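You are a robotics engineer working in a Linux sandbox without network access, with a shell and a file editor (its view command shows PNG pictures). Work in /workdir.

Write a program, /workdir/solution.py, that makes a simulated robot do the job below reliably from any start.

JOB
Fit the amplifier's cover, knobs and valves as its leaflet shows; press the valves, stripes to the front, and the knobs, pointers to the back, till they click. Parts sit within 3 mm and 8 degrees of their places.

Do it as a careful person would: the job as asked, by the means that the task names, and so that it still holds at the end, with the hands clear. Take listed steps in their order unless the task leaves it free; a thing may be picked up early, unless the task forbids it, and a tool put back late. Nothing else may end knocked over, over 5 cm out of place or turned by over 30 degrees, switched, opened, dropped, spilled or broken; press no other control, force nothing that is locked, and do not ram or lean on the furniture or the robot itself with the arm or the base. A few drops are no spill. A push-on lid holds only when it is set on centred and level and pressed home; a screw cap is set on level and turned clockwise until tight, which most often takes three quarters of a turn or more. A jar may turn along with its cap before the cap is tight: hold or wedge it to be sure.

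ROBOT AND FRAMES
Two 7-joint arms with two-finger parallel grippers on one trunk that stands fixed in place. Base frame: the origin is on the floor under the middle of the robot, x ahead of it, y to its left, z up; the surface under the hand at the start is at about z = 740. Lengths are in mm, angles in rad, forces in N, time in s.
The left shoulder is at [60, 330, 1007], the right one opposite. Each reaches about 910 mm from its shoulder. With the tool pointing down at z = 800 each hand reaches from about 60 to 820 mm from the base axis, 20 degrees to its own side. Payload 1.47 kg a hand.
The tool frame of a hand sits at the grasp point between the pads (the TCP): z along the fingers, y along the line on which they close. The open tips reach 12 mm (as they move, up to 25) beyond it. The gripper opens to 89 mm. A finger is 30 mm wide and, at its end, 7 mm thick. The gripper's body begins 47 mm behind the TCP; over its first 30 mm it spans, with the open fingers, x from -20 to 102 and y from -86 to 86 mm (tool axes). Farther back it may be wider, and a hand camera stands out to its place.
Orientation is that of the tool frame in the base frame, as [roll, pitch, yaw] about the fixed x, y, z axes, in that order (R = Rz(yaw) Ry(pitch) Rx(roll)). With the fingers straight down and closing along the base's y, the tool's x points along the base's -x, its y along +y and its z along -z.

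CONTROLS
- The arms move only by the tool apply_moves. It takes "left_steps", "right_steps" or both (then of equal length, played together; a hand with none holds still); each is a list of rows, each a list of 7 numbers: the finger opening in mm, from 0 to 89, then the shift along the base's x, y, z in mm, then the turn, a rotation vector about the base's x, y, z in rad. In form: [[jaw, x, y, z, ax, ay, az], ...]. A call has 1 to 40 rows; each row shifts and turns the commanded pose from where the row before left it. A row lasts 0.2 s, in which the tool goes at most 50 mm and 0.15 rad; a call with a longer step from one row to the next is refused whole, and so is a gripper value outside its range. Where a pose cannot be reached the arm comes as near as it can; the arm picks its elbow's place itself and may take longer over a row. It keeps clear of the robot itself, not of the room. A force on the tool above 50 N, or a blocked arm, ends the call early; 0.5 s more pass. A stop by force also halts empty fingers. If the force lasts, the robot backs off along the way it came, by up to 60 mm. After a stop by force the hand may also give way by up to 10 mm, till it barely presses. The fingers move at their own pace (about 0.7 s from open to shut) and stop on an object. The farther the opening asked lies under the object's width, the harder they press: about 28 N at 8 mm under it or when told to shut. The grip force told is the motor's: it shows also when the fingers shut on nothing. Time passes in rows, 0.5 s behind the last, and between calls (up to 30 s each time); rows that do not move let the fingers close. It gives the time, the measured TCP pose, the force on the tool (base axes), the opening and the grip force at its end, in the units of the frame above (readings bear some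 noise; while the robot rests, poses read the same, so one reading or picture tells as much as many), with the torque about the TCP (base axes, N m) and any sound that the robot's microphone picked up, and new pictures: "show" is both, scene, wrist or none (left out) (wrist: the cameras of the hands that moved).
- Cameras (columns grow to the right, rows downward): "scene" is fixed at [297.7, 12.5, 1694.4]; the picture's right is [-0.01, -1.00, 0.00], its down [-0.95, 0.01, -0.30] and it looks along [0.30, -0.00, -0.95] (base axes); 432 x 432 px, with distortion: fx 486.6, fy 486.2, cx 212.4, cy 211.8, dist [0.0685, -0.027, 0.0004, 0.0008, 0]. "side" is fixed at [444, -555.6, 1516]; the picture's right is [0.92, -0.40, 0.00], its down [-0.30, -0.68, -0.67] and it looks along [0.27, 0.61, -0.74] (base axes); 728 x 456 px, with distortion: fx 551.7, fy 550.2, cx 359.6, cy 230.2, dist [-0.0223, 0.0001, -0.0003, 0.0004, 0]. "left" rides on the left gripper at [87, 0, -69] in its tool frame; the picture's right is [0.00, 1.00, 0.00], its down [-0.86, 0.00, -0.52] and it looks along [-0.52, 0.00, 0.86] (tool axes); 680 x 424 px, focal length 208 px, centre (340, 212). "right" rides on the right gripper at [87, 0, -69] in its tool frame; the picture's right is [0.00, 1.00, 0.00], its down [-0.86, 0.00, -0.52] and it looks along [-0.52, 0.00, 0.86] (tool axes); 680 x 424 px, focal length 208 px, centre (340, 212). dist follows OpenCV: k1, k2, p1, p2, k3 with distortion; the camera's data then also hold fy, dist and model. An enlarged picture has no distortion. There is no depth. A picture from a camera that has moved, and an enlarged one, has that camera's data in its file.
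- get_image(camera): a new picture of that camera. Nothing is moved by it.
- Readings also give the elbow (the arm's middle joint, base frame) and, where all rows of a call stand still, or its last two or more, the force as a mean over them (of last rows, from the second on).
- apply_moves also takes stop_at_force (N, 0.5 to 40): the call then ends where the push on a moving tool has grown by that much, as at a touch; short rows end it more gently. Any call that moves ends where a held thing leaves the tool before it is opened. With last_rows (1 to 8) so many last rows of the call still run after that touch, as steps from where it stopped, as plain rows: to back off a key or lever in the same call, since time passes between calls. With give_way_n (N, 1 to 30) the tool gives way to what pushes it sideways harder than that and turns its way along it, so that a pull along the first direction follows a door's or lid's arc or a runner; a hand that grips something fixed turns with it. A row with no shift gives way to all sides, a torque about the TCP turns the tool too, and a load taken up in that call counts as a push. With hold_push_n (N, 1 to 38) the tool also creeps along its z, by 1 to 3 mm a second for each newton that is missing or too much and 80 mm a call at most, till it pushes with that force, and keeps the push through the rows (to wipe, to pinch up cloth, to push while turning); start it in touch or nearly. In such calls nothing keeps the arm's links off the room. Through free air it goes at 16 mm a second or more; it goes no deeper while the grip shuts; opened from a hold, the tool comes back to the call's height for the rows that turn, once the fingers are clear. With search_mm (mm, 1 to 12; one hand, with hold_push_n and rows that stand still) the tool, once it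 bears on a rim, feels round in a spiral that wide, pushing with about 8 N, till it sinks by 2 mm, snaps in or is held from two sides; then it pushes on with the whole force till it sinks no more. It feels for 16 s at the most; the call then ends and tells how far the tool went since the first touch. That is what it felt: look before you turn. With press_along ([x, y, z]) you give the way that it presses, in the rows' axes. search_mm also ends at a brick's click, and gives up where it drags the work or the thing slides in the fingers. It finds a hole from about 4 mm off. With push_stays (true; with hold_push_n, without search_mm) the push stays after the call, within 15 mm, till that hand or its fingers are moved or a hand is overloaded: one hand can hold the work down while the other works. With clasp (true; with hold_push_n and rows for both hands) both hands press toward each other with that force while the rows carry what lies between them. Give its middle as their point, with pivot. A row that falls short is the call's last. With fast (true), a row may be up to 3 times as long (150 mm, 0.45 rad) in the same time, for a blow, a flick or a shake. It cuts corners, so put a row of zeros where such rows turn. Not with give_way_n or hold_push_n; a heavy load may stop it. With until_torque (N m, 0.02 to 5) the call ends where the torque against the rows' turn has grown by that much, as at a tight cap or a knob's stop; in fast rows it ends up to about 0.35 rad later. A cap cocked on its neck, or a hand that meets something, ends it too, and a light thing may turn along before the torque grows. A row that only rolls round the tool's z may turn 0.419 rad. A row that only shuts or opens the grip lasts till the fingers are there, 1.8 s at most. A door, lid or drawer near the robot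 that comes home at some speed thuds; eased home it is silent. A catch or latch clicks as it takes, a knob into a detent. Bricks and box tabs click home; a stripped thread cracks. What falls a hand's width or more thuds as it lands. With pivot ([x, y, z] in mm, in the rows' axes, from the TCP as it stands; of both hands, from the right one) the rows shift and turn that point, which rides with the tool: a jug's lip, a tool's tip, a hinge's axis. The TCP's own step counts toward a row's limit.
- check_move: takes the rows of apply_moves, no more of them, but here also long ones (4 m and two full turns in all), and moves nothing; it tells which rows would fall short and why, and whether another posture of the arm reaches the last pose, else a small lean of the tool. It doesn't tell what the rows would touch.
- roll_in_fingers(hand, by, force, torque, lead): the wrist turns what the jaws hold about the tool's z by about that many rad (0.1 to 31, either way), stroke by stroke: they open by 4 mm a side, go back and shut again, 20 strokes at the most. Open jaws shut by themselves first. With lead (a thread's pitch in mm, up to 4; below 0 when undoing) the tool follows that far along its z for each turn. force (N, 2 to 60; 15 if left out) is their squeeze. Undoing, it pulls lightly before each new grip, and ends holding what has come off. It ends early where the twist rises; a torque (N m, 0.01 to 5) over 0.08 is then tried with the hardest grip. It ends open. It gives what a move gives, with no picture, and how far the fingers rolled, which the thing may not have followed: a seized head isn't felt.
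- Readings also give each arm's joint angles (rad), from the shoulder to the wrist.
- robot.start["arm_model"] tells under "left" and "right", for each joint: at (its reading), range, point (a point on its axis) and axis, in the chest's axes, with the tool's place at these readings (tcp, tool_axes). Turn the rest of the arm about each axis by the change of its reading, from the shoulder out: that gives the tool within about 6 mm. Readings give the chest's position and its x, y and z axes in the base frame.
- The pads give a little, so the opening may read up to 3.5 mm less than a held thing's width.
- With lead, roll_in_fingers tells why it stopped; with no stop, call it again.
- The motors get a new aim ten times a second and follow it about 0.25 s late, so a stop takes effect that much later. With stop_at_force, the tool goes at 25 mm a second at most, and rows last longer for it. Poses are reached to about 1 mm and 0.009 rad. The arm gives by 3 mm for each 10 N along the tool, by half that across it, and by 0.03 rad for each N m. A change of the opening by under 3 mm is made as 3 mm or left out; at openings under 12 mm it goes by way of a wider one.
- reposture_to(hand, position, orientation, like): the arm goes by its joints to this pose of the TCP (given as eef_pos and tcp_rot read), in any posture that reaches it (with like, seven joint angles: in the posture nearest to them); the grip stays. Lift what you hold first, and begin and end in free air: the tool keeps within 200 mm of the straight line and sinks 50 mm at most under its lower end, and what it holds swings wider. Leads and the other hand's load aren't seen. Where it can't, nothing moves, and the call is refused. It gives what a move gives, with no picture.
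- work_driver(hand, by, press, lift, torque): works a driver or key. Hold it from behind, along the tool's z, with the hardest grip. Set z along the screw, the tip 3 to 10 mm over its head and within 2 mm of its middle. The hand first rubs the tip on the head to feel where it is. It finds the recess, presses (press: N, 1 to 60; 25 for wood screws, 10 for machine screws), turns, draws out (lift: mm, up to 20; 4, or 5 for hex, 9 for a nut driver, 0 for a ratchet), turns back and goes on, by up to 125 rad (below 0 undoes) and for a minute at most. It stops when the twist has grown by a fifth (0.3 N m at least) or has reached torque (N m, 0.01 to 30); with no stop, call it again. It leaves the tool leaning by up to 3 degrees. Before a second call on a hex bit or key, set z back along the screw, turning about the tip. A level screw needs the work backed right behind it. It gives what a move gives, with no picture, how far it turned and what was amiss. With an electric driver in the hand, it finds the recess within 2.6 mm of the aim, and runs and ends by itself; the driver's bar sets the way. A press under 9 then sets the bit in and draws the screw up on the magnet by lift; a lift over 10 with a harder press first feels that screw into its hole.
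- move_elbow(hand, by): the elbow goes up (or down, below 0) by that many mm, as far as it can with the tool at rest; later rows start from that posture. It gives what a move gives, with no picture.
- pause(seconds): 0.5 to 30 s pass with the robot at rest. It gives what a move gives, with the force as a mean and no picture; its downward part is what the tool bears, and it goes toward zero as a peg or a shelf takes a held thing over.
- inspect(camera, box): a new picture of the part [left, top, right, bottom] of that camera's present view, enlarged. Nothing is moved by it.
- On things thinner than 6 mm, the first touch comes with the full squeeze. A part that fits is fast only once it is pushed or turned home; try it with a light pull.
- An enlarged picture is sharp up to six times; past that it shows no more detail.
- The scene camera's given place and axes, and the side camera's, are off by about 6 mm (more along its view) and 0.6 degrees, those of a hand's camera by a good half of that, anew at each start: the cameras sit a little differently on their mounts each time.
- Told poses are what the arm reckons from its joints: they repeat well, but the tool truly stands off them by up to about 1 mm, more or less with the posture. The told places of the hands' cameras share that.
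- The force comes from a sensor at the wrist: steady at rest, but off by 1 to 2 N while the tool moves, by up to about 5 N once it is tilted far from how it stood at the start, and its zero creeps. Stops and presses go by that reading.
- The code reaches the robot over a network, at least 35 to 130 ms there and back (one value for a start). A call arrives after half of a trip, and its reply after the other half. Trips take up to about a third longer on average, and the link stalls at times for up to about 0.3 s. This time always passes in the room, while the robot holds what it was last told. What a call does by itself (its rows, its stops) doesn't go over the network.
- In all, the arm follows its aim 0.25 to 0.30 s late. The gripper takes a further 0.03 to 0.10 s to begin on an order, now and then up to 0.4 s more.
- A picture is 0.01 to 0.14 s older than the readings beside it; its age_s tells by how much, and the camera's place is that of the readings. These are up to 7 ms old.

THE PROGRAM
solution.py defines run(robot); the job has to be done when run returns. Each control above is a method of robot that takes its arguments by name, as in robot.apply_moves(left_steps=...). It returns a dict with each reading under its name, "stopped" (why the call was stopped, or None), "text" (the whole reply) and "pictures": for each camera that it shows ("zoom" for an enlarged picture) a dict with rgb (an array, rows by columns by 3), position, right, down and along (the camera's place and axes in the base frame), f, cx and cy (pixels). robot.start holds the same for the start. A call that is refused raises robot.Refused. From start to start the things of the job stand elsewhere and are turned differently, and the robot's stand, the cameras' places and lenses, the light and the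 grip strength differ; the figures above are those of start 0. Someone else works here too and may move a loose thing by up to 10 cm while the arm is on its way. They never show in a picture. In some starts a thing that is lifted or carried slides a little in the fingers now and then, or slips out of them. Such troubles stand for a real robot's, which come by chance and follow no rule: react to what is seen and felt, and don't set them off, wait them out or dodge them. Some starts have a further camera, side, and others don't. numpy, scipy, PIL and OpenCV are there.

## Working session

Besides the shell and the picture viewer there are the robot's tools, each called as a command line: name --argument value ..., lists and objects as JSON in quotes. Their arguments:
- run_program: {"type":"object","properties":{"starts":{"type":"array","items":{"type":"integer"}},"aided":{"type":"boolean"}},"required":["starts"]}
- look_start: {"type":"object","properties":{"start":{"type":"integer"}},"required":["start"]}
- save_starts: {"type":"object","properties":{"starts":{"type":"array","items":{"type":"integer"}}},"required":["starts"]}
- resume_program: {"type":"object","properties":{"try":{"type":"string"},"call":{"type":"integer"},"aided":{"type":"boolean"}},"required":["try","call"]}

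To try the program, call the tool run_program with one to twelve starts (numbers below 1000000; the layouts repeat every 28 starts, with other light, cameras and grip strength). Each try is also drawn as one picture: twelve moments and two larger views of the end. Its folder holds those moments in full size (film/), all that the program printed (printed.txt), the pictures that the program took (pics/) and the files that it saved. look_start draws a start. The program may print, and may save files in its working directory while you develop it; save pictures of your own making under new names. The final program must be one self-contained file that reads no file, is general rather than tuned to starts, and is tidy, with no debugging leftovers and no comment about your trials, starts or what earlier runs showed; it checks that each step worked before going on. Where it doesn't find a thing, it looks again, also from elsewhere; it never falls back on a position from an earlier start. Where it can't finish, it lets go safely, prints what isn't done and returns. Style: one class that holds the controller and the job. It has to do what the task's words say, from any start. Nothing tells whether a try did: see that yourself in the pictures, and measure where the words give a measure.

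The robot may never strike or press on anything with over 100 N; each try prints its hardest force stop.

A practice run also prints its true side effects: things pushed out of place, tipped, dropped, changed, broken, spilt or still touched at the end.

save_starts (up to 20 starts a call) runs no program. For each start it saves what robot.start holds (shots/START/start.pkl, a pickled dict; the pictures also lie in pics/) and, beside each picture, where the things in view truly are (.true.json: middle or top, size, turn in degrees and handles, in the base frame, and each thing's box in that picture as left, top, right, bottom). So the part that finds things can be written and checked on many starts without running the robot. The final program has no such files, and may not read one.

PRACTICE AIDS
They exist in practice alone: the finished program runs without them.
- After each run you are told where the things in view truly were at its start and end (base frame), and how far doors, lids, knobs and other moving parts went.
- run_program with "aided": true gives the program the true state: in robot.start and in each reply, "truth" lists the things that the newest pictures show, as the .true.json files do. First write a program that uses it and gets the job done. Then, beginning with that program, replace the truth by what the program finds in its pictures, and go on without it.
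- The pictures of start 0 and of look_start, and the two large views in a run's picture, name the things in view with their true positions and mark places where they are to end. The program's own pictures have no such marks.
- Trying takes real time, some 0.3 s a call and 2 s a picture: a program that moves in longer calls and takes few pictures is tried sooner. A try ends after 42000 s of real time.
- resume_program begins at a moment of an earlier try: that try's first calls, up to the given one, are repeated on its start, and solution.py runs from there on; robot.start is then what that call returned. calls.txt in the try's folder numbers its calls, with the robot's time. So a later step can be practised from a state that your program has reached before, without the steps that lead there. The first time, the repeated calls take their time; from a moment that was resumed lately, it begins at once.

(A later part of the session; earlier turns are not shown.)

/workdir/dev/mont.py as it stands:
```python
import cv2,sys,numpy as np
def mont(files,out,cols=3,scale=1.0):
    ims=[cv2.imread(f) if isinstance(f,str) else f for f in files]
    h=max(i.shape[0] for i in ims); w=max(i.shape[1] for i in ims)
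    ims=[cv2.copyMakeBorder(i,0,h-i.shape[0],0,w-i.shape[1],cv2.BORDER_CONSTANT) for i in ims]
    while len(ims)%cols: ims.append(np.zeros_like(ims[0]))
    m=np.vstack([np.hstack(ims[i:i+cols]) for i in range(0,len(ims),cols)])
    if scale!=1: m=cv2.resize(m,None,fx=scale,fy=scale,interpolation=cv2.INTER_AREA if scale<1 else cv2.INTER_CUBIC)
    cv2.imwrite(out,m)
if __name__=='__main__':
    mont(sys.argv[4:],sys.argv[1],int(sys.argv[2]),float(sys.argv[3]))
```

```bash
cd /workdir && cat src/5_job.py dev/dbg.py dev/sum.py dev/build.sh
```

```text
    # ---------------------------------------------------------------- handling a part

    def overlap(self, part, grasp):
        """How far the fingers reach down past the top of a part."""
        lowest = carry(part.pose @ grasp, self.gripper_points(self.width_of(part.kind, grasp)))
        return carry(part.pose, KINDS[part.kind].height * UP)[2] - lowest[:, 2].min()

    def take(self, hand, part, grasp):
        self.use(hand)
        width = self.width_of(part.kind, grasp)
        self.jaw[hand] = width + TAKING_PLAY
        self.go_above(hand, part.pose @ grasp)
        examined = part.pose
        self.feel_to(hand, raised(part.pose @ grasp, self.overlap(part, grasp) + 14))
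        self.spot(hand, part, 6)
        change = step_between(examined, part.pose)
        if length(change[:3]) > 4 or length(change[3:]) > 10 * DEG:
            raise Mishap(f"a {part.kind} has moved")
        if not self.feel_to(hand, part.pose @ grasp):
            raise Mishap(f"the hand met something beside a {part.kind}")
        self.settle(hand, part.pose @ grasp, 0.5)
        self.set_jaw(hand, 0)
        if not width - 4 < self.opening(hand) < width + 2.5:
            self.set_jaw(hand, width + TAKING_PLAY)
            raise Mishap(f"the fingers missed a {part.kind}")
        self.parts = [other for other in self.parts if other is not part]
        self.held = Record(kind=part.kind, pose=inverse(self.tool(hand)) @ part.pose,
                           home=part.pose)
        self.held.pose[1, 3] = 0.0
        self.rise(hand, 15, pace=4.0)

    def gauge(self, hand):
        """Measures how the part sits in the fingers; it may have slid down in them."""
        held, tool = self.held, self.tool(hand)
        shape, pose = KINDS[held.kind], tool @ held.pose
        view = self.look(hand, carry(pose, shape.height / 3 * UP), 19 + shape.half[0] + shape.height / 4)
        shifts = np.outer(np.arange(-24, 3, 0.5), UP)
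        scores = self.scan(view, self.edges_seen(view, held.kind, pose), shifts,
                           0.6 * self.scale(view, pose))
        slide = -shifts[scores.argmax(), 2]
        if slide > 1.9:
            match = self.fit(view, held.kind, raised(pose, -slide), (0.4, 1, 3, 0.3, 2, 0.5), 2.5, tool)
        else:
            match = self.fit(view, held.kind, pose, (1, 1, 0.3, 0.3, 2, 0.5), 2.5, tool)
        if match.quality < 0.2:
            raise Mishap(f"the {held.kind} isn't in the fingers as it should be")
        marked = None if held.kind == "cover" else self.find_mark(view, held.kind, match.pose)
        held.pose = inverse(tool) @ (match.pose if marked is None else marked)

    def tool_at(self, seat):
        """The tool's pose at which the part that it holds is home in a seat."""
        return self.amplifier @ seat.pose @ inverse(self.held.pose)

    def clicked(self):
        return "snap" in str(self.reading.get("heard"))

    def press(self, hand, goal, stride, limit, firmly=False):
        """Pushes straight down towards a pose, and tells whether something clicked.

        `limit` gives the force that is allowed after a way made since the first touch.
        The arm gives sideways under load, so each step steers by both the pose and the force.
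        """
        free, touch, clicked = self.force(hand), None, False
        for _ in range(60):
            load, height = self.force(hand) - free, self.tool(hand)[2, 3]
            if touch is None and load[2] > 1.8:
                touch = height
            if clicked or height < goal[2, 3] - 5 or load[2] > limit((touch or height) - height):
                break
            moved = self.nudge(hand, upright(*load[:2] / 4) @ goal, -stride)
            clicked = self.clicked()
            if not moved:
                break
        if firmly and not clicked and load[2] > 15:
            way = step_between(self.tool(hand), self.aim[hand])[:3]
            self.send(hand, [np.zeros(6)] * 14, hold_push_n=38, press_along=list(way / length(way)))
            clicked = self.clicked()
        self.unload(hand, free)
        return clicked

    def unload(self, hand, free):
        """Takes the strain out of the arm without moving the tool."""
        self.follow(hand, [self.tool(hand)], pace=4.0)
        for _ in range(4):
            load = self.force(hand) - free
            if length(load) > 1.5:
                self.send(hand, [np.r_[0.3 * load, 0, 0, 0]])
        self.aim[hand] = self.tool(hand)

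    def let_go(self, hand):
        self.set_jaw(hand, self.opening(hand) + LEAVING_PLAY)
        self.held = None
        self.rise(hand, 45)

    def set_on(self, hand, goal):
        """Lowers the held part onto its seat, a valve till it clicks. Tells whether that worked."""
        kind = self.held.kind
        self.feel_to(hand, raised(goal, KINDS[kind].lead + 2.5), 4.0)
        self.settle(hand, raised(goal, (self.tool(hand) - goal)[2, 3]), 0.15)
        if "valve" in kind:
            return self.press(hand, goal, 1.5, lambda way: 32 if way > 2.2 else 11)
        self.press(hand, goal, 3 if kind == "cover" else 1.5, lambda way: 6)
        return self.tool(hand)[2, 3] - goal[2, 3] < (12 if kind == "cover" else 5)

    def insert(self, hand, seat):
        """Brings the held part into its seat, and tells whether it is there."""
        self.go_above(hand, self.tool_at(seat))
        self.gauge(hand)
        self.locate_amplifier(hand, carry(self.amplifier, DECK * UP), 110)
        for aside in ((0, 0), (0, 0), (1.1, 0), (-1.1, 0), (0, 0.9), (0, -0.9)):
            self.feel_to(hand, raised(self.tool_at(seat), KINDS[seat.kind].lead + 35))
            self.locate_amplifier(hand, carry(self.amplifier, seat.pose[:3, 3]), 70)
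            self.gauge(hand)
            if self.set_on(hand, self.tool_at(seat) @ upright(*aside)):
                return True
            self.rise(hand, 15, pace=3.0)
        return False

    def set_down(self, hand, pose):
        """Puts the held part down where it can stand, to be taken again."""
        self.go_above(hand, pose @ inverse(self.held.pose))
        self.gauge(hand)
        goal = pose @ inverse(self.held.pose)
        self.feel_to(hand, raised(goal, 4), 4.0)
        self.press(hand, goal, 1.5, lambda way: 3)
        self.parts.append(Record(kind=self.held.kind, pose=pose, examined=False))
        self.let_go(hand)

    def seated_pose(self, hand, seat):
        """Measures a part that has just been left in its seat."""
        kind, pose = seat.kind, self.amplifier @ seat.pose
        view = self.look(hand, carry(pose, KINDS[kind].height / 2 * UP), 35 + KINDS[kind].half[0])
        match = self.fit(view, kind, pose, (0.7, 0.7, 2, 1, 1, 2 * (kind == "cover")), 2.5,
                         screens=self.solids())
        marked = None if kind == "cover" else self.find_mark(view, kind, match.pose, self.solids())
        return Record(pose=match.pose if marked is None else marked, quality=match.quality)

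    def press_knob(self, hand, pose):
        """Presses on a knob's middle with the rounded corner of the shut fingers."""
        self.set_jaw(hand, 0)
        corners = carry(self.aim[hand], [(x, 0, self.fingertip(0) - 4) for x in (-11, 11)])
        shift = carry(pose, (KINDS["knob"].height + 4) * UP) - corners[corners[:, 2].argmin()]
        goal, clicked = upright(*shift) @ self.aim[hand], False
        for _ in range(3):
            if not clicked:
                self.feel_to(hand, raised(goal, 3))
                self.settle(hand, raised(goal, 2), 0.3)
                clicked = self.press(hand, goal, 2.5, lambda way: 24, firmly=True)
        self.rise(hand, 45)
        return clicked

    # ---------------------------------------------------------------- the job

    def best_plan(self, part, goal, but):
        """The plan for a part; a cover may also go on turned by half a turn."""
        plans = []
        for flip in (0, np.pi)[:1 + (part.kind == "cover")]:
            turned = Record(kind=part.kind, pose=part.pose @ upright(yaw=flip))
            plans.append(Record(**vars(self.plan(turned, goal, but)), part=but, pose=turned.pose))
        return min(plans, key=lambda plan: plan.cost)

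    def stopovers(self, part):
        """Poses in which a part can be put down on its way."""
        places = [part.pose[:3, 3]]
        if "valve" not in part.kind:
            others = [other.pose for other in self.parts] + [self.amplifier]
            ground = cv2.convexHull(np.array([pose[:2, 3] for pose in others], np.float32))
            places = grid(*[np.arange(middle - 400, middle + 400, 35) for middle in MIDDLE], [TABLE])
            room = np.min([gap(solid, places + 10 * UP) for solid in self.solids(part)], axis=0)
            room = np.minimum(room, -self.clutter_depth(places))
            places = [place for place in places[room > 25 + KINDS[part.kind].half[0]]
                      if cv2.pointPolygonTest(ground, tuple(place[:2]), True) > -25]
            places.sort(key=lambda place: length(place[:2] - (420, 0)))
        return [upright(*place, yaw) for place in places[:15:3] for yaw in np.arange(0, 360, 30) * DEG]

    def plan_stopover(self, part, goal):
        """The plan to the pose from which a second grasp brings a part to its goal best."""
        plans = [self.best_plan(part, pose, part) for pose in self.stopovers(part)]
        for plan in plans:
            if np.isfinite(plan.cost):
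                plan.cost += self.best_plan(Record(kind=part.kind, pose=plan.goal), goal, part).cost
        return min(plans, key=lambda plan: plan.cost, default=Record(cost=np.inf))

    def choose(self, kind):
        """The seat to fill next and its plan, leaving the other part of the kind a good one."""
        choices = [[(seat, self.best_plan(part, self.amplifier @ seat.pose, part))
                    for part, seat in zip(self.loose(kind), seats)]
                   for seats in itertools.permutations(self.open_seats(kind))]
        choice = min(choices, key=lambda choice: sum(min(plan.cost, 999) for _, plan in choice))
        return min(choice, key=lambda pair: pair[1].cost)

    def fit_one(self, kind):
        self.sweep(kind)
        if self.amplifier is None or not self.loose(kind):
            raise Mishap(f"no {kind if self.amplifier is not None else AMPLIFIER} is to be found")
        for part in self.loose(kind):
            if not part.examined:
                self.examine(part)
        seat, plan = self.choose(kind)
        if plan.cost > 40:
            stopover = self.plan_stopover(plan.part, plan.goal)
            if stopover.cost + 15 < plan.cost:
                seat, plan = None, stopover
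        if not np.isfinite(plan.cost):
            raise Mishap(f"no hand can bring a {kind} to its place")
        hand, plan.part.pose = plan.hand, plan.pose
        self.take(hand, plan.part, plan.grasp)
        if seat is None:
            return self.set_down(hand, plan.goal)
        if not self.insert(hand, seat):
            raise Mishap(f"the {kind} didn't go into its seat")
        self.let_go(hand)
        seen = self.seated_pose(hand, seat)
        if kind == "knob" and not self.press_knob(hand, seen.pose):
            raise Mishap("the knob didn't click")
        seat.filled = True

    def run(self):
        self.survey()
        for kind in KINDS:
            mishaps = 0
            while self.open_seats(kind):
                try:
                    self.fit_one(kind)
                except Mishap as mishap:
                    print(mishap)
                    mishaps += 1
                    if self.held or mishaps > 2:
                        if self.opening(self.working_hand) < 10:
                            self.held = None
                            self.survey()
                        return
                    self.survey()
        self.park(self.working_hand)


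def run(robot):
    AmplifierFitter(robot).run()


import pickle, time, traceback
np.set_printoptions(precision=1, suppress=True, linewidth=200)
TN={'cover':'transformer cover','knob':'control knob',AMPLIFIER:'valve amplifier'}
class Spy:
    def __init__(s,robot): s.r=robot; s.start=robot.start; s.Refused=robot.Refused; s.truth=robot.start.get('truth') or []; s.n=0; s.out=open('log.txt','w',buffering=1); s.t=0
    def log(s,*a): print(f'[{s.n}]',*a,file=s.out)
    def __getattr__(s,name):
        fn=getattr(s.r,name)
        def call(**k):
            r=fn(**k); s.n+=1; s.t=r.get('t',s.t)
            if r.get('truth'): s.truth=r['truth']
            if r.get('stopped') or r.get('heard'): s.log('  !',name,r.get('stopped'),r.get('heard'))
            return r
        return call
class Dbg(AmplifierFitter):
    views=[]; depth=0
    def vs(s,kind,pose):
        T=[t for t in s.robot.truth if t['name']==TN.get(kind,kind)]
        c=carry(pose,UP*(43 if kind==AMPLIFIER else (KINDS[kind].height-KINDS[kind].stem)/2))
        if not T: return f'at {c} yaw {yaw_of(pose)/DEG:.0f} tilt {np.degrees(np.arccos(min(1,pose[2,2]))):.0f}'
        t=min(T,key=lambda t:length(c-t['centre']))
        return f"err {c-t['centre']} yaw {wrapped(yaw_of(pose)-t['yaw']*DEG)/DEG:.1f} tilt {np.degrees(np.arccos(min(1,pose[2,2]))):.0f}/{t['tilt']}"
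    def keep(s,v,**k):
        v.n=s.robot.n
        s.views.append(dict(n=v.n,caller=[f.name for f in traceback.extract_stack() if f.name not in('keep','look','w')][-1],truth=s.robot.truth,held=s.held and dict(vars(s.held)),amp=s.amplifier,filled=[x.filled for x in s.seats],parts=[dict(vars(p)) for p in s.parts],**k,view={a:(np.rint(x).astype(np.uint8) if a=='shade' else x) for a,x in vars(v).items() if a!='slopes'}))
        return v
    def look(s,hand,point,radius): return s.keep(super().look(hand,point,radius),hand=hand,point=point,radius=radius,tool=s.tool(hand))
    def look_from_above(s): return s.keep(super().look_from_above())
    def fit(s,*a,**k):
        m=super().fit(*a,**k); s.qs.append(m.quality); return m
    def nudge(s,hand,goal,climb):
        r=super().nudge(hand,goal,climb); s.trail.append((*step_between(goal,s.tool(hand))[:3],*s.force(hand))); return r
    qs=[]; trail=[]
def wrap(name,after):
    base=getattr(AmplifierFitter,name)
    def w(s,*a,**k):
        s.qs=[]; s.trail=[]; t0=time.process_time(); s.before=s.held and s.held.pose
        try: r=base(s,*a,**k)
        except Exception as e:
            s.robot.log(name,'RAISED',repr(e),f'q{max(s.qs,default=0):.2f}'); raise
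        s.robot.log(name,after(s,r,*a,**k),f'q{max(s.qs):.2f}' if s.qs else '',f'cpu{time.process_time()-t0:.0f}' if time.process_time()-t0>3 else ''); s.qs=[]
        return r
    setattr(Dbg,name,w)
wrap('survey',lambda s,r:(s.amplifier is not None and s.vs(AMPLIFIER,s.amplifier) or 'NO AMP')+''.join(f'\n     {p.kind} {s.vs(p.kind,p.pose)}' for p in s.parts))
wrap('calibrate',lambda s,r,h:f'{h} {s.mounts[h][:3,3]} scene {s.scene_error}')
wrap('locate_amplifier',lambda s,r,*a:s.vs(AMPLIFIER,s.amplifier)+f' {s.amplifier[:2,3].round(2).tolist()}')
wrap('spot',lambda s,r,h,p,*a:f'{h} {p.kind} {r} {s.vs(p.kind,p.pose)}')
wrap('take',lambda s,r,h,p,g:f'{h} {p.kind} w{s.opening(h)} f{s.reading[h+"_gripper_force"]} lean{np.degrees(np.arcsin(g[2,0])):.0f} side{np.degrees(np.arctan2(g[0,0],-g[1,0])):.0f} wind{s.posture(h,s.tool(h))[1]/DEG:.0f} t{s.robot.t:.0f}')
wrap('gauge',lambda s,r,h,*a,**k:f'{s.vs(s.held.kind,s.tool(h)@s.held.pose)} change {step_between(s.before,s.held.pose)/(1,1,1,DEG,DEG,DEG)} w{s.opening(h)}')
wrap('seated_pose',lambda s,r,h,seat:s.vs(seat.kind,r.pose)+f' off {step_between(s.amplifier@seat.pose,r.pose)/(1,1,1,DEG,DEG,DEG)}')
wrap('set_on',lambda s,r,*a:r)
wrap('press_knob',lambda s,r,*a:r)
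wrap('set_down',lambda s,r,h,p:f'NOTE {p[:3,3]}')
wrap('press',lambda s,r,*a,**k:f'{r} '+' '.join(f'{t[2]:.1f}/{t[5]:.0f}' for t in s.trail)+f' end {np.array(s.trail[-1]) if s.trail else 0}')
def run(robot):
    f=Dbg(Spy(robot))
    try: f.run()
    except Exception: f.robot.log(traceback.format_exc()); print('CRASH')
    print('filled',sum(x.filled for x in f.seats),'calls',f.robot.n,'t',f.robot.t)
    pickle.dump(f.views,open('log.pkl','wb'))
# summary of logs: python3 dev/sum.py 015
import sys,glob,re
for d in sorted(glob.glob(f'runs/{sys.argv[1]}_*')):
    L=open(d+'/log.txt').read().splitlines()
    print('==',d[5:],open(d+'/printed.txt').read().strip().splitlines()[-1])
    for i,l in enumerate(L):
        big=False
        m=re.search(r'(gauge|spot \w+ [a-z ]+ True|locate_amplifier) err \[([^]]*)\] yaw (\S+)',l)
        if m:
            e=[abs(float(x)) for x in m[2].split()]; y=abs(float(m[3])); big=max(e[:2])>1.9 or e[2]>2.5 or min(y,180-y)>3.5
        if big or 'RAISED' in l or 'set_on False' in l or 'press_knob False' in l or 'Error' in l or ('!' in l and 'snap' not in l) or 'NOTE' in l: print('  ',re.sub(r'apply_moves |RuntimeError|; the commanded pose.*got','',l)[:int(sys.argv[2]) if len(sys.argv)>2 else 170])
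#!/bin/sh
cd /workdir; cat src/*.py > solution.py
[ "$1" = dbg ] && cat dev/dbg.py >> solution.py
python3 -m py_compile solution.py && wc -l solution.py
```

```bash
cd /workdir && cat dev/show.py dev/off.py dev/sub.py; grep -n "" runs/019_start9/log.txt | sed -n 9,40p | cut -c1-300; echo; awk '/^\[(1[6-9][0-9]|2[0-9][0-9]|3[0-9][0-9])\]/' runs/019_start4/log.txt | cut -c1-260
```

```text
# usage: show.py cols scale run:n run:n ...   (draws the prior model in each logged view)
exec(open('dev/off.py').read())
ims=[]
for a in sys.argv[3:]:
    d,ns=a.split(':'); E=entries(d)
    for n in ns.split(','):
        e=min(E,key=lambda e:abs(e.n-int(n))); f=fitter(e); it=[]
        if e.caller=='gauge': it=[f.edges_seen(e.view,f.held.kind,e.tool@f.held.pose,mark=True)]
        elif e.caller=='locate_amplifier': it=[f.edges_seen(e.view,AMPLIFIER,e.amp,f.screens(e.hand))]
        else: it=[f.edges_seen(e.view,p.kind,p.pose,mark=True) for p in f.parts]
        ims.append(overlay(f,e.view,it,float(sys.argv[2]),f'{e.run} {e.n} {e.caller}'))
mont(ims,'view/a.png',int(sys.argv[1]))
import json,glob,pickle,sys,time,os
exec(''.join(open(f).read() for f in sorted(glob.glob('src/*.py'))))
np.set_printoptions(precision=2,suppress=True,linewidth=200)
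NAME={'transformer cover':'cover','control knob':'knob','valve amplifier':AMPLIFIER}
START=pickle.load(open('shots/0/start.pkl','rb'))
def fitter(e=None):
    f=AmplifierFitter(Record(start=START))
    if e:
        f.amplifier=e.amp; f.parts=[Record(**p) for p in e.parts]; f.held=e.held and Record(**e.held)
        for s,x in zip(f.seats,e.filled): s.filled=x
        if hasattr(e,'tool'):
            f.tool=lambda h:e.tool; f.opening=lambda h:e.view.opening; f.look=lambda *a:e.view
    return f
def entries(d):
    d=d if d.startswith('runs') else glob.glob(f'runs/{d}')[0]
    E=[Record(**e,run=d[5:]) for e in pickle.load(open(d+'/log.pkl','rb'))]
    for e in E: e.view=Record(**{**e.view,'shade':e.view['shade'].astype(np.float32),'slopes':{}})
    return E
def entry(d,n): return min(entries(d),key=lambda e:abs(e.n-n))
def truth(e,kind,near):
    T=[t for t in e.truth if NAME.get(t['name'],t['name'])==kind]
    return min(T,key=lambda t:length(np.array(t['centre'])-near[:3])) if T else None
def overlay(f,v,items,sc=1,text=''):
    im=cv2.cvtColor(cv2.resize(np.clip(255*(v.shade/255)**.7,0,255).astype(np.uint8),None,fx=sc,fy=sc,interpolation=cv2.INTER_AREA if sc<1 else cv2.INTER_LINEAR),cv2.COLOR_GRAY2BGR)
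    for e in items:
        if not len(e): continue
        t=f.trace(v,e,max(2,0.9*f.scale(v,upright(*e[0,:3]))))
        for u,ok in zip((f.project(v,e[:,:3])+.5)*sc-.5,t.found): cv2.circle(im,(int(round(u[0])),int(round(u[1]))),1,(0,255,0) if ok else (0,0,255),-1)
    cv2.putText(im,text,(3,14),0,.45,(0,255,255),1)
    return im
sys.path.insert(0,'dev')
from mont import mont
def sub(p,a,b):
    p=p if '/' in p else __import__('glob').glob(f'src/{p}*')[0]
    s=open(p).read(); assert s.count(a)==1,(p,s.count(a),a); open(p,'w').write(s.replace(a,b))
def method(p,name,text):
    """replace a whole method"""
    import re
    p=__import__('glob').glob(f'src/{p}*')[0]; s=open(p).read()
    m=re.search(r'(    @staticmethod\n)?    def '+name+r'\(.*?(?=\n\n    def |\n\n    @|\n\n    # ---|\n\n\ndef |\n*\Z)',s,re.S); assert m,name
    text=text.strip('\n')
    open(p,'w').write(s[:m.start()]+text+s[m.end():] if text else s[:m.start()].rstrip('\n')+s[m.end():])
9:     knob err [-23.   -1.   -0.9] yaw 133.0 tilt 0/0 q0.94 cpu47
10:[27] locate_amplifier err [-1.1  0.3  0. ] yaw -0.3 tilt 0/0 [688.95, -85.67] q0.98 
11:[27] calibrate left [ 83.6   2.  -66. ] scene [22.5  0.4  0. ] q0.98 
12:[30] spot left cover True err [-2.2  1.4  0.4] yaw -179.5 tilt 0/0 q0.67 
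13:[34] spot left cover True err [ 0.  -0.   0.4] yaw -179.7 tilt 0/0 q0.94 
14:[38] take left cover w55.9 f25.2 lean28 side180 wind130 t82  
15:[41] gauge err [-3.4 -0.9 -5.5] yaw 179.8 tilt 4/0 change [-12.3   1.5  17.4  -0.1  -3.8  -0.2] w55.9 q0.65 
16:[42] locate_amplifier err [-0.1  0.2  0. ] yaw -0.2 tilt 0/0 [689.85, -85.82] q0.87 
17:[45] locate_amplifier err [0.1 0.  0. ] yaw -0.3 tilt 0/0 [690.14, -85.96] q0.68 
18:[46] gauge err [-4.5 -1.5 -5.8] yaw 179.4 tilt 3/4 change [-1.6  0.1 -1.1 -0.  -2.7  0.3] w55.9 q0.80 
19:[58] press False 42.1/1 39.8/1 38.6/4 38.4/8 end [-0.1 -0.3 38.4 -0.1  0.6  7.5]  
20:[58] set_on False  
21:[63] locate_amplifier RAISED RuntimeError("the amplifier isn't where it was seen") q0.13

[162] gauge err [ 0.7 -0.2  0.4] yaw 0.7 tilt 2/0 change [ 0.7  0.1  0.9  0.4  1.4 -3.1] w24.0 q0.92 
[163] locate_amplifier err [-0.1  0.   0. ] yaw 0.3 tilt 0/0 [632.92, -0.99] q0.94 
[166] locate_amplifier err [-0.2 -0.4  0. ] yaw 0.2 tilt 0/0 [632.79, -1.41] q0.91 
[167] gauge err [-0.5 -0.5 -0.1] yaw 0.3 tilt 0/1 change [ 0.   0.  -0.1  0.  -0.3  0.1] w24.0 q0.89 
[180] press False 15.1/2 11.7/-0 10.6/-0 8.2/-0 7.8/0 6.5/-0 6.3/3 6.3/5 6.3/6 end [ 0.7  0.4  6.3 -1.9 -1.6  6.1]  
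[180] set_on False  
[184] locate_amplifier err [0. 0. 0.] yaw 0.2 tilt 0/0 [633.04, -0.97] q0.90 
[185] gauge err [0.1 0.1 0.7] yaw 0.3 tilt 2/0 change [ 0.5 -0.   4.   0.4  1.5 -4.2] w22.4 q0.72 
[202] press False 11.5/-0 9.9/-0 8.5/0 7.5/0 6.5/1 3.9/0 2.6/1 2.5/2 2.4/5 2.3/7 end [ 0.4  0.4  2.3 -0.1 -2.3  6.8]  
[202] set_on True  
[205] seated_pose err [-0.4  0.1 -0.2] yaw -0.1 tilt 0/0 off [-0.1 -0.1  1.6  0.1 -0.2 -0.3] q0.86 
[221]   ! apply_moves None snap
[226] press True 1.8/3 1.7/6 1.6/11 1.5/13 1.5/18 1.4/20 1.2/23 0.8/25 end [ 0.7  0.9  0.8 -2.2 -3.8 25.2]  
[227] press_knob True  
[232] spot left large valve False err [0.  0.4 0. ] yaw 55.0 tilt 0/0 q0.88 
[236] spot left large valve True err [0.1 0.7 0. ] yaw 0.0 tilt 0/0 q0.91 
[239] spot left large valve False err [-0.2  0.7  0. ] yaw 150.0 tilt 0/0 q0.86 
[243] spot left large valve True err [-0.2  0.1  0. ] yaw 0.2 tilt 0/0 q0.83 
[247] spot left large valve False err [-0.  1.  0.] yaw 0.0 tilt 0/0 q0.83 
[255] take left large valve w37.5 f27.9 lean-7 side60 wind113 t368  
[258] gauge err [ 0.5  0.4 -0.5] yaw 1.4 tilt 1/2 change [-0.  -1.3 -0.4  1.2 -0.4 -0.4] w37.3 q0.73 
[259] locate_amplifier err [ 0.3 -0.2  0. ] yaw 0.5 tilt 0/0 [633.26, -1.16] q0.80 
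[262] locate_amplifier err [0.2 0.3 0. ] yaw 0.5 tilt 0/0 [633.17, -0.65] q0.77 
[263] gauge err [ 0.   1.1 -0.4] yaw 1.5 tilt 1/1 change [ 0.2 -0.3 -0.3  0.7 -0.3 -0.2] w37.3 q0.81 
[286]   ! apply_moves None snap
[287] press True 10.8/-1 10.1/-0 8.6/1 8.3/3 7.8/4 7.4/5 7.2/6 5.7/7 5.6/9 5.4/10 5.2/11 4.9/14 4.6/15 4.2/16 4.1/17 3.9/20 -0.1/16 end [ 0.2 -0.4 -0.1  1.5  0.3 15.8]  
[287] set_on True  
[290] seated_pose err [-0.2  1.1  0.2] yaw 1.5 tilt 1/0 off [ 0.3  0.3  0.2  0.4 -0.3  0. ] q0.86 
[297] spot right large valve False err [-0.5 -0.6  0. ] yaw 0.2 tilt 0/0 q0.84 
[305] take right large valve w37.3 f28.4 lean0 side-60 wind189 t433  
[308] gauge err [ 0.6 -0.3 -0.2] yaw 0.3 tilt 1/1 change [-0.   0.3 -0.2 -0.3 -0.6 -0. ] w37.3 q0.86 
[309] locate_amplifier err [ 0.4 -0.3  0. ] yaw 0.3 tilt 0/0 [633.42, -1.33] q0.90 
[312] locate_amplifier err [-0.  -0.4  0. ] yaw 0.3 tilt 0/0 [632.96, -1.39] q0.85 
[313] gauge err [ 0.6 -0.3  0.5] yaw 0.3 tilt 0/0 change [ 0.1  0.  -0.1 -0.2 -0.1 -0. ] w37.3 q0.84 
[329] press False 11.4/-0 9.8/-0 9.2/1 9.2/4 9.2/5 9.2/7 9.2/8 9.2/10 9.2/13 end [ 0.4 -0.1  9.2 -0.9 -0.3 12.7]  
[329] set_on False  
[333] locate_amplifier err [ 0.4 -0.6  0. ] yaw 0.3 tilt 0/0 [633.36, -1.63] q0.85 
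[334] gauge err [-0.7 -1.6 -0.1] yaw -0.8 tilt 1/6 change [-0.7 -0.3 -0.2 -0.3  0.1 -0. ] w37.3 q0.36 
[349] press False 11.4/-0 9.3/0 9.4/2 9.4/4 9.4/6 9.4/9 9.4/10 9.4/12 end [ 0.6 -0.   9.4 -1.  -0.9 11.5]  
[349] set_on False  
[353] locate_amplifier err [ 0.1 -0.7  0. ] yaw 0.2 tilt 0/0 [633.05, -1.7] q0.85 
[354] gauge err [-1.  -1.4 -1.2] yaw -1.2 tilt 0/5 change [ 0.   0.2 -0.  -0.2 -0.  -0. ] w37.3 q0.36 
[371] press False 12.3/-1 10.5/-0 9.6/1 9.4/3 9.7/4 9.7/6 9.7/8 9.4/10 9.4/11 end [ 0.7 -0.   9.4 -0.8  0.  10.8]  
[371] set_on False  
[375] locate_amplifier err [-0.  -0.5  0. ] yaw 0.3 tilt 0/0 [632.96, -1.53] q0.84 
[376] gauge err [-1.1 -1.3 -0.7] yaw -0.7 tilt 1/5 change [ 0.5  0.2 -0.1 -0.3  0.4 -0. ] w37.3 q0.39 
[389] press False 11.6/-0 10.3/-0 9.4/1 9.4/3 9.4/5 9.4/7 9.4/8 9.4/12 end [ 0.5  0.4  9.4 -1.4 -1.  11.9]  
[389] set_on False  
[393] locate_amplifier err [ 0.1 -0.6  0. ] yaw 0.2 tilt 0/0 [633.09, -1.56] q0.84 
[394] gauge err [-1.3 -0.7 -0.2] yaw -1.6 tilt 0/5 change [-0.1  0.   0.1 -0.3 -0.2 -0. ] w37.3 q0.44 
```

```bash
cd /workdir && python3 dev/show.py 3 0.7 019_start9:34,41,42,45,46,63 && cp view/a.png view/b.png && python3 dev/show.py 3 0.7 019_start3:336,363 019_start6:330 019_start5:331 019_start4:334 019_start12:393; ls runs/019_start9 runs/019_start9/film; tail -30 runs/019_start9/calls.txt | cut -c1-200
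```

```text
runs/019_start9:
calls.txt
film
film.png
log.pkl
log.txt
pics
printed.txt
solution.py

runs/019_start9/film:
00_0s.png
01_6s.png
02_44s.png
03_51s.png
04_57s.png
05_64s.png
06_78s.png
07_84s.png
08_90s.png
09_96s.png
10_108s.png
11_109s.png
34 74.0 s inspect
35 77.7 s apply_moves
36 78.6 s apply_moves
37 80.0 s apply_moves
38 81.7 s apply_moves
39 84.3 s apply_moves
40 87.8 s apply_moves
41 87.8 s inspect
42 88.0 s inspect
43 90.1 s apply_moves
44 90.2 s inspect
45 90.3 s inspect
46 91.2 s inspect
47 94.0 s apply_moves
48 94.8 s apply_moves
49 95.6 s apply_moves
50 96.5 s apply_moves
51 97.3 s apply_moves
52 98.2 s apply_moves
53 99.1 s apply_moves
54 99.9 s apply_moves
55 100.8 s apply_moves
56 101.6 s apply_moves
57 102.8 s apply_moves
58 103.7 s apply_moves
59 105.7 s apply_moves
60 107.8 s apply_moves
61 107.8 s inspect
62 108.0 s inspect
63 108.8 s inspect
```

View /workdir/view/b.png

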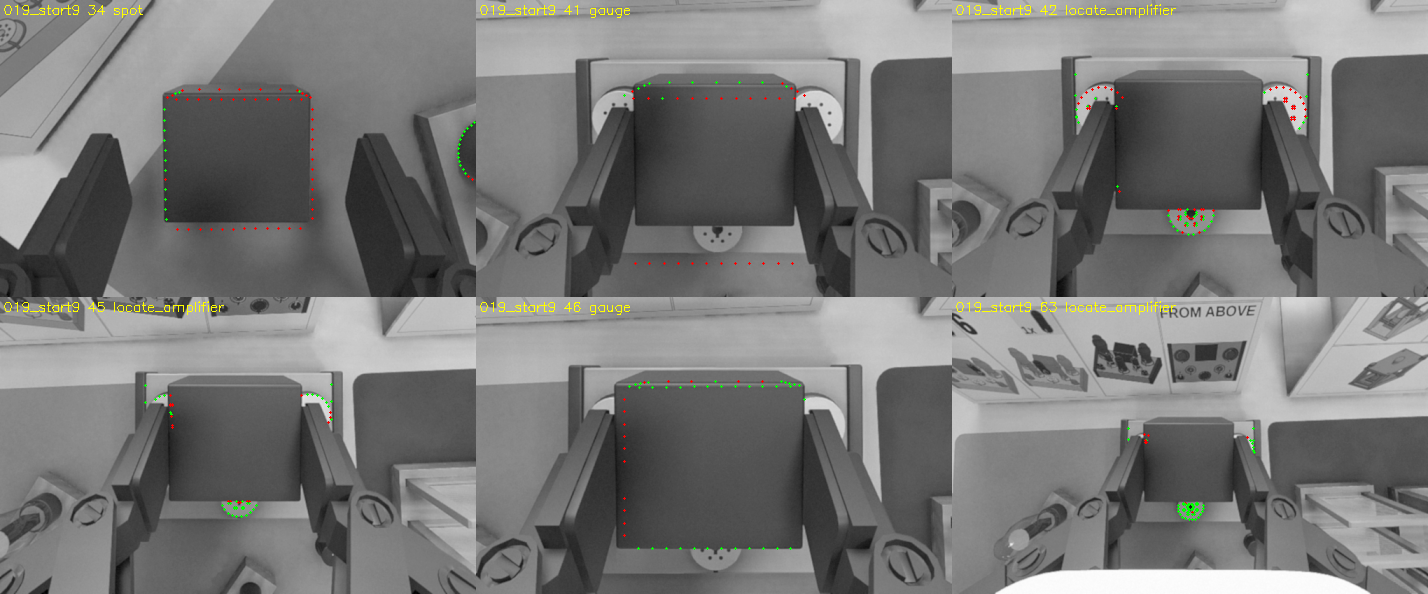

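View /workdir/view/a.png

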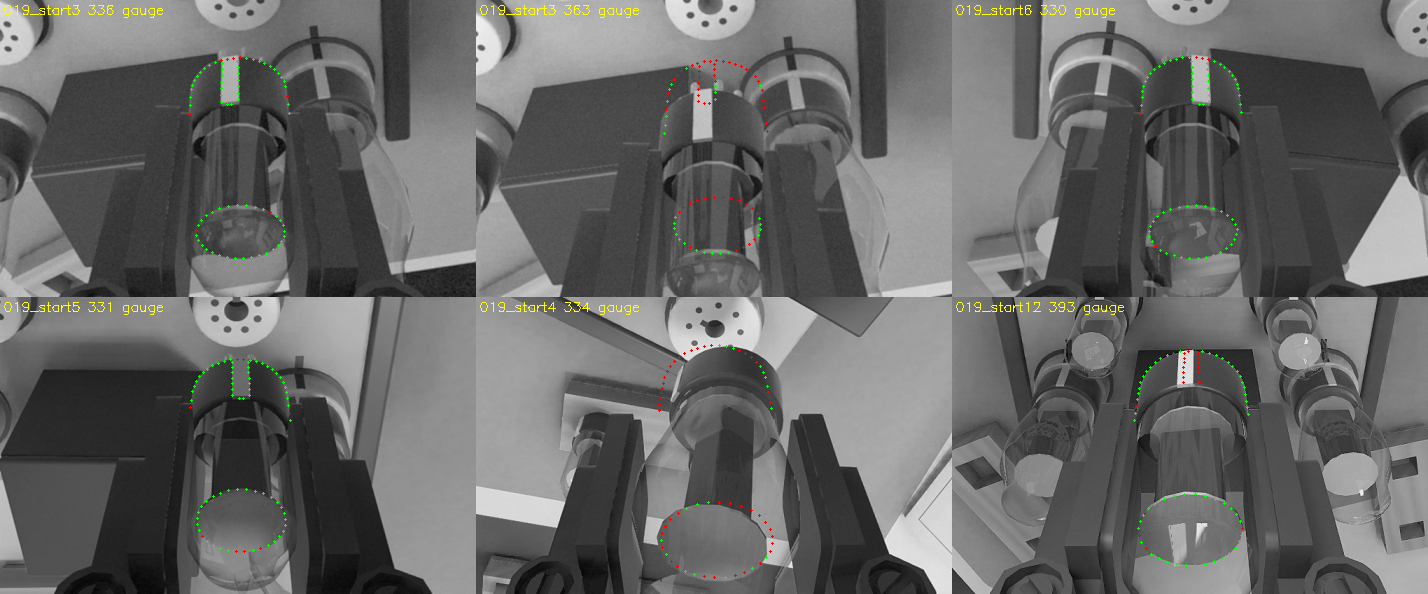

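```bash
cd /workdir && for d in runs/019_* runs/015_*; do grep -A1 " take " $d/log.txt | grep -v "^--" | paste - - | sed -E 's/\[[0-9]+\] //g; s/take //; s/ f[0-9.]+//; s/wind.*gauge//; s/ valve//' | grep -v cover| awk -v d=${d#runs/} '{print d,$0}' ; done | sort -k3,3 -k6,6 | sed -E 's/err \[[^]]*\]//; s/ +/ /g' | cut -c1-140; grep -B4 "393" runs/019_start12/log.txt | cut -c1-200
```

```text
015_start6 RAISED RuntimeError("a large isn't where it was seen") q0.29	
015_start6 RAISED RuntimeError("a large isn't where it was seen") q0.30	survey yaw -0.4 tilt 0/0
015_start6 RAISED RuntimeError("a large isn't where it was seen") q0.30	survey yaw -0.4 tilt 0/0
019_start5 right knob w24.4 lean-7 side-100 yaw -0.7 tilt 2/0 change [-0. 0. -0.3 -0. -2. 0. ] w24.4 q0.90 
019_start12 left knob w24.5 lean-7 side-110 yaw -0.8 tilt 2/0 change [-0.5 0.3 -0.3 -0.1 -2.2 0. ] w24.5 q0.92 
015_start0 right knob w24.8 lean0 side-130 wind172 t206 	locate_amplifier yaw 0.0 tilt 0/0 [527.34, 2.36] q0.72 
019_start10 right knob w23.2 lean28 side-130 yaw -0.5 tilt 1/0 change [-0.1 0.1 0.1 0. -0.7 -0. ] w23.2 q0.90 
015_start4 right knob w24.8 lean0 side-150 wind272 t153 	locate_amplifier yaw 0.3 tilt 0/0 [633.24, -1.11] q0.78 
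019_start4 right knob w24.8 lean7 side-160 yaw 0.7 tilt 2/0 change [ 0.7 0.1 0.9 0.4 1.4 -3.1] w24.0 q0.92 
019_start8 right knob w23.9 lean-14 side-30 yaw -1.1 tilt 1/1 change [ 0.9 0.1 0. -0. 0.6 0. ] w23.9 q0.51 
019_start12 left knob w24.5 lean-7 side-50 yaw -2.0 tilt 2/0 change [-0.5 0.1 -0.3 0. -2.3 -0. ] w24.5 q0.82 
015_start1 right knob w24.3 lean0 side-80 wind246 t140 	locate_amplifier yaw -0.5 tilt 0/0 [593.26, -90.24] q0.90 
019_start3 right knob w24.5 lean-7 side-80 yaw -1.5 tilt 2/0 change [-0.1 0.4 -0.2 -0. -2.2 -0. ] w24.5 q0.78 
019_start4 right knob w24.3 lean-7 side120 yaw 3.6 tilt 2/0 change [-0.1 0.2 -0.2 -0.2 -1.9 -2.2] w24.3 q0.92 
015_start6 right knob w25.0 lean0 side130 wind163 t137 	locate_amplifier yaw -0.3 tilt 0/0 [442.85, -49.39] q0.72 
019_start8 left knob w24.4 lean-7 side130 yaw 4.2 tilt 2/0 change [-0.4 0. -0.2 -0.2 -2.1 -2.5] w24.4 q0.86 
015_start0 right knob w24.8 lean0 side140 wind213 t144 	locate_amplifier yaw 0.1 tilt 0/0 [527.65, 1.85] q0.72 
015_start3 right knob w23.1 lean21 side140 wind78 t144 	locate_amplifier yaw -0.5 tilt 0/0 [685.79, 49.06] q0.90 
019_start3 right knob w23.1 lean21 side140 yaw 0.4 tilt 0/0 change [ 0.1 0.1 -0. -0.1 0.1 0.2] w23.1 q0.89 
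015_start6 right knob w23.7 lean14 side150 wind82 t187 	locate_amplifier yaw -0.4 tilt 0/0 [443.37, -48.86] q0.87 
019_start6 right knob w24.0 lean14 side150 yaw -0.7 tilt 0/0 change [-0.2 0.2 -0.2 -0.1 0.1 0.3] w24.0 q0.92 
019_start7 right knob w24.3 lean-7 side150 yaw 1.4 tilt 3/0 change [-0.2 -0.2 -0.2 -0.2 -2.4 -1.7] w24.3 q0.92 
019_start5 right knob w24.8 lean-7 side170 yaw 1.2 tilt 2/0 change [ 0.3 0.1 -0.2 -0.1 -1.4 -0.7] w24.8 q0.83 
015_start1 right knob w24.9 lean0 side20 wind73 t193 	locate_amplifier yaw -0.5 tilt 0/0 [593.31, -90.9] q0.90 
019_start7 right knob w24.3 lean7 side20 yaw 0.7 tilt 0/0 change [ 0.4 -0.1 -0.2 0. 0.3 -0.2] w24.3 q0.95 
019_start6 right knob w23.0 lean21 side50 yaw 0.4 tilt 1/1 change [ 0.4 0.2 0. -0.1 0.6 0.3] w23.0 q0.92 
019_start10 right knob w23.6 lean21 side70 yaw 0.6 tilt 0/0 change [-0.3 0.1 -0.1 0. 0.1 -0.1] w23.6 q0.92 
015_start1 left large w37.6 lean0 side-0 wind56 t332 	locate_amplifier yaw -0.3 tilt 0/0 [594.57, -91.71] q0.77 
015_start6 left large w37.8 lean0 side-0 wind173 t310 	locate_amplifier yaw -0.1 tilt 0/0 [443.55, -49.23] q0.88 
019_start10 left large w37.6 lean0 side-0 yaw 0.4 tilt 1/0 change [-0.3 0.3 -0. -0.1 -0.7 -4.5] w37.6 q0.94 
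019_start12 left large w37.4 lean0 side-0 yaw -0.7 tilt 1/1 change [ 0. 0.8 -0.1 -0.7 -0.5 -6.2] w37.1 q0.94 
019_start5 left large w37.6 lean0 side-0 yaw -0.2 tilt 1/1 change [-0.3 -0.3 -0.2 0.4 -0.6 0.4] w37.6 q0.97 
019_start5 left large w37.6 lean0 side-0 yaw 0.2 tilt 1/0 change [-0.6 0.3 -0.1 -0. -0.7 0.1] w37.6 q0.95 
019_start6 left large w37.8 lean0 side-0 yaw -0.1 tilt 1/0 change [-0.4 0.2 -0.3 -0.1 -0.8 -0.7] w37.8 q0.90 
019_start6 left large w37.8 lean0 side-0 yaw -0.4 tilt 1/0 change [-0.6 0. -0.3 -0.1 -0.7 -0.6] w37.8 q0.89 
015_start0 left large w37.1 lean7 side-60 wind253 t300 	locate_amplifier yaw -0.2 tilt 0/0 [528.15, 3.22] q0.92 
015_start1 right large w37.6 lean7 side-60 wind204 t260 	locate_amplifier yaw -0.6 tilt 0/0 [593.64, -90.52] q0.92 
019_start3 left large w37.1 lean7 side-60 yaw -0.9 tilt 1/0 change [-0.7 0.1 -0.2 -0. -0.7 -0. ] w37.1 q0.76 
019_start4 right large w37.3 lean0 side-60 yaw 0.3 tilt 1/1 change [-0. 0.3 -0.2 -0.3 -0.6 -0. ] w37.3 q0.86 
019_start7 left large w37.3 lean7 side-60 yaw -0.2 tilt 1/0 change [-0.5 -0.2 -0. -0.1 -0.4 -0. ] w37.3 q0.79 
019_start8 left large w37.2 lean-21 side-60 yaw -0.2 tilt 0/0 change [-0.4 -0.3 -0.2 0.1 0.1 -0.1] w37.2 q0.83 
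019_start10 left large w37.6 lean14 side120 yaw -0.5 tilt 1/0 change [-0.5 0.1 0.1 -0.1 -0.6 -0.1] w37.6 q0.79 
019_start8 left large w37.7 lean-14 side50 yaw 0.1 tilt 1/0 change [-0.3 0.2 -0.1 0.1 -0.9 0.6] w37.7 q0.90 
015_start0 left large w37.7 lean7 side60 wind102 t349 	locate_amplifier yaw -0.3 tilt 0/0 [528.29, 4.05] q0.85 
019_start12 left large w37.1 lean7 side60 yaw 0.1 tilt 1/0 change [-1. -0. 0.3 0.3 -1.1 0.1] w37.1 q0.79 
019_start4 left large w37.5 lean-7 side60 yaw 1.4 tilt 1/2 change [-0. -1.3 -0.4 1.2 -0.4 -0.4] w37.3 q0.73 
019_start7 left large w37.5 lean0 side70 yaw -0.3 tilt 1/0 change [-1.3 -0.2 -0. 0.4 -1.1 0. ] w37.5 q0.78 
019_start3 left large w37.1 lean21 side80 yaw -0.4 tilt 1/0 change [-1. 0.1 -0.2 0. -0.2 0. ] w37.1 q0.87 
019_start12 left rectifier w25.9 lean0 side-0 RAISED RuntimeError("the rectifier valve isn't in the fingers as it should be") q0.19
015_start0 left rectifier w25.8 lean0 side-30 wind304 t555 	locate_amplifier yaw -0.3 tilt 0/0 [528.58, 3.25] q0.82 
019_start10 left rectifier w25.6 lean0 side-30 yaw -0.8 tilt 2/0 change [-0.7 -0.1 0.3 0.2 -1.4 0.3] w25.6 q0.78 
019_start5 left rectifier w25.6 lean14 side-30 yaw -0.8 tilt 1/0 change [-0.3 0.1 -0.1 -0.3 -0.8 1.2] w25.6 q0.66 
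019_start7 left rectifier w25.7 lean0 side-30 yaw -0.9 tilt 1/0 change [-0.8 -0.2 0.2 0.2 -1.2 0.5] w25.7 q0.89 
015_start1 left rectifier w25.6 lean7 side-40 wind309 t597 	locate_amplifier yaw -0.6 tilt 0/0 [593.2, -92.09] q0.87 
019_start8 left rectifier w25.6 lean0 side60 yaw -0.2 tilt 1/1 change [-0.6 0.2 -0.1 -0. -0.9 -0. ] w25.6 q0.75 
015_start1 right small w20.7 lean0 side-0 wind301 t444 	locate_amplifier yaw -0.6 tilt 0/0 [593.16, -90.73] q0.88 
019_start12 left small w20.6 lean0 side-0 yaw 1.1 tilt 1/0 change [-0.4 0.5 -0.1 -0.2 -1.1 -1. ] w20.6 q0.69 
019_start5 left small w20.8 lean0 side-0 yaw 0.4 tilt 0/0 change [-0.2 0. -0.1 -0. 0.2 0.2] w20.8 q0.67 
019_start5 right small w20.8 lean0 side-0 yaw 0.0 tilt 1/0 change [-0.5 -0.2 -0.2 0.1 -0.7 0.2] w20.8 q0.83 
019_start7 right small w20.8 lean0 side-0 yaw 0.1 tilt 1/0 change [-0.4 0.1 -0.3 -0. -0.7 -0.3] w20.8 q0.84 
015_start0 right small w20.7 lean7 side-10 wind290 t429 	locate_amplifier yaw 0.0 tilt 0/0 [527.23, 2.54] q0.90 
019_start10 right small w20.8 lean-7 side-10 yaw 0.0 tilt 1/0 change [-0.7 0.1 -0.1 -0.2 -1. -0.3] w20.8 q0.85 
019_start3 left small w20.7 lean-7 side-10 yaw 0.1 tilt 2/0 change [-0.4 0.2 -0.1 -0.2 -1.4 -0.6] w20.7 q0.78 
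019_start8 right small w20.9 lean-21 side-10 yaw 0.2 tilt 0/0 change [ 0. 0.2 -0.4 -0.1 0.4 -0.3] w20.9 q0.92 
019_start12 left small w20.6 lean0 side-20 yaw -0.3 tilt 1/0 change [-0.3 0.3 3.9 -0.1 -0.7 -6.9] w20.6 q0.87 
019_start8 right small w20.9 lean-7 side-20 yaw -0.4 tilt 1/1 change [ 0.4 0.1 -0.3 -0.1 0.5 -0.9] w20.9 q0.83 
015_start0 right small w20.7 lean7 side10 wind35 t480 	locate_amplifier yaw 0.1 tilt 0/0 [527.87, 2.06] q0.86 
015_start1 right small w20.7 lean7 side10 wind37 t531 	locate_amplifier yaw -0.6 tilt 0/0 [593.18, -90.31] q0.87 
019_start10 right small w20.8 lean0 side10 yaw -0.3 tilt 1/0 change [-1. -0.1 -0.1 0.2 -1.3 0.9] w20.8 q0.88 
019_start6 right small w20.8 lean-7 side10 yaw 0.1 tilt 2/0 change [-0.5 0.2 -0.1 0.2 -1.3 -0.1] w20.8 q0.74 
019_start7 right small w20.8 lean7 side10 yaw -0.2 tilt 0/0 change [-0.1 -0.2 4.1 0.2 0.2 -0.2] w20.8 q0.84 
[375] spot left rectifier valve False err [-0.4 -0.1  0. ] yaw 115.0 tilt 0/0 q0.92 
[379] spot left rectifier valve True err [ 0.3 -0.2  0. ] yaw -0.4 tilt 0/0 q0.89 
[383] spot left rectifier valve True err [0.1 0.1 0. ] yaw -0.1 tilt 0/0 q0.84 
[390] take left rectifier valve w25.9 f28.0 lean0 side-0 wind320 t577  
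[393] gauge RAISED RuntimeError("the rectifier valve isn't in the fingers as it should be") q0.19
```

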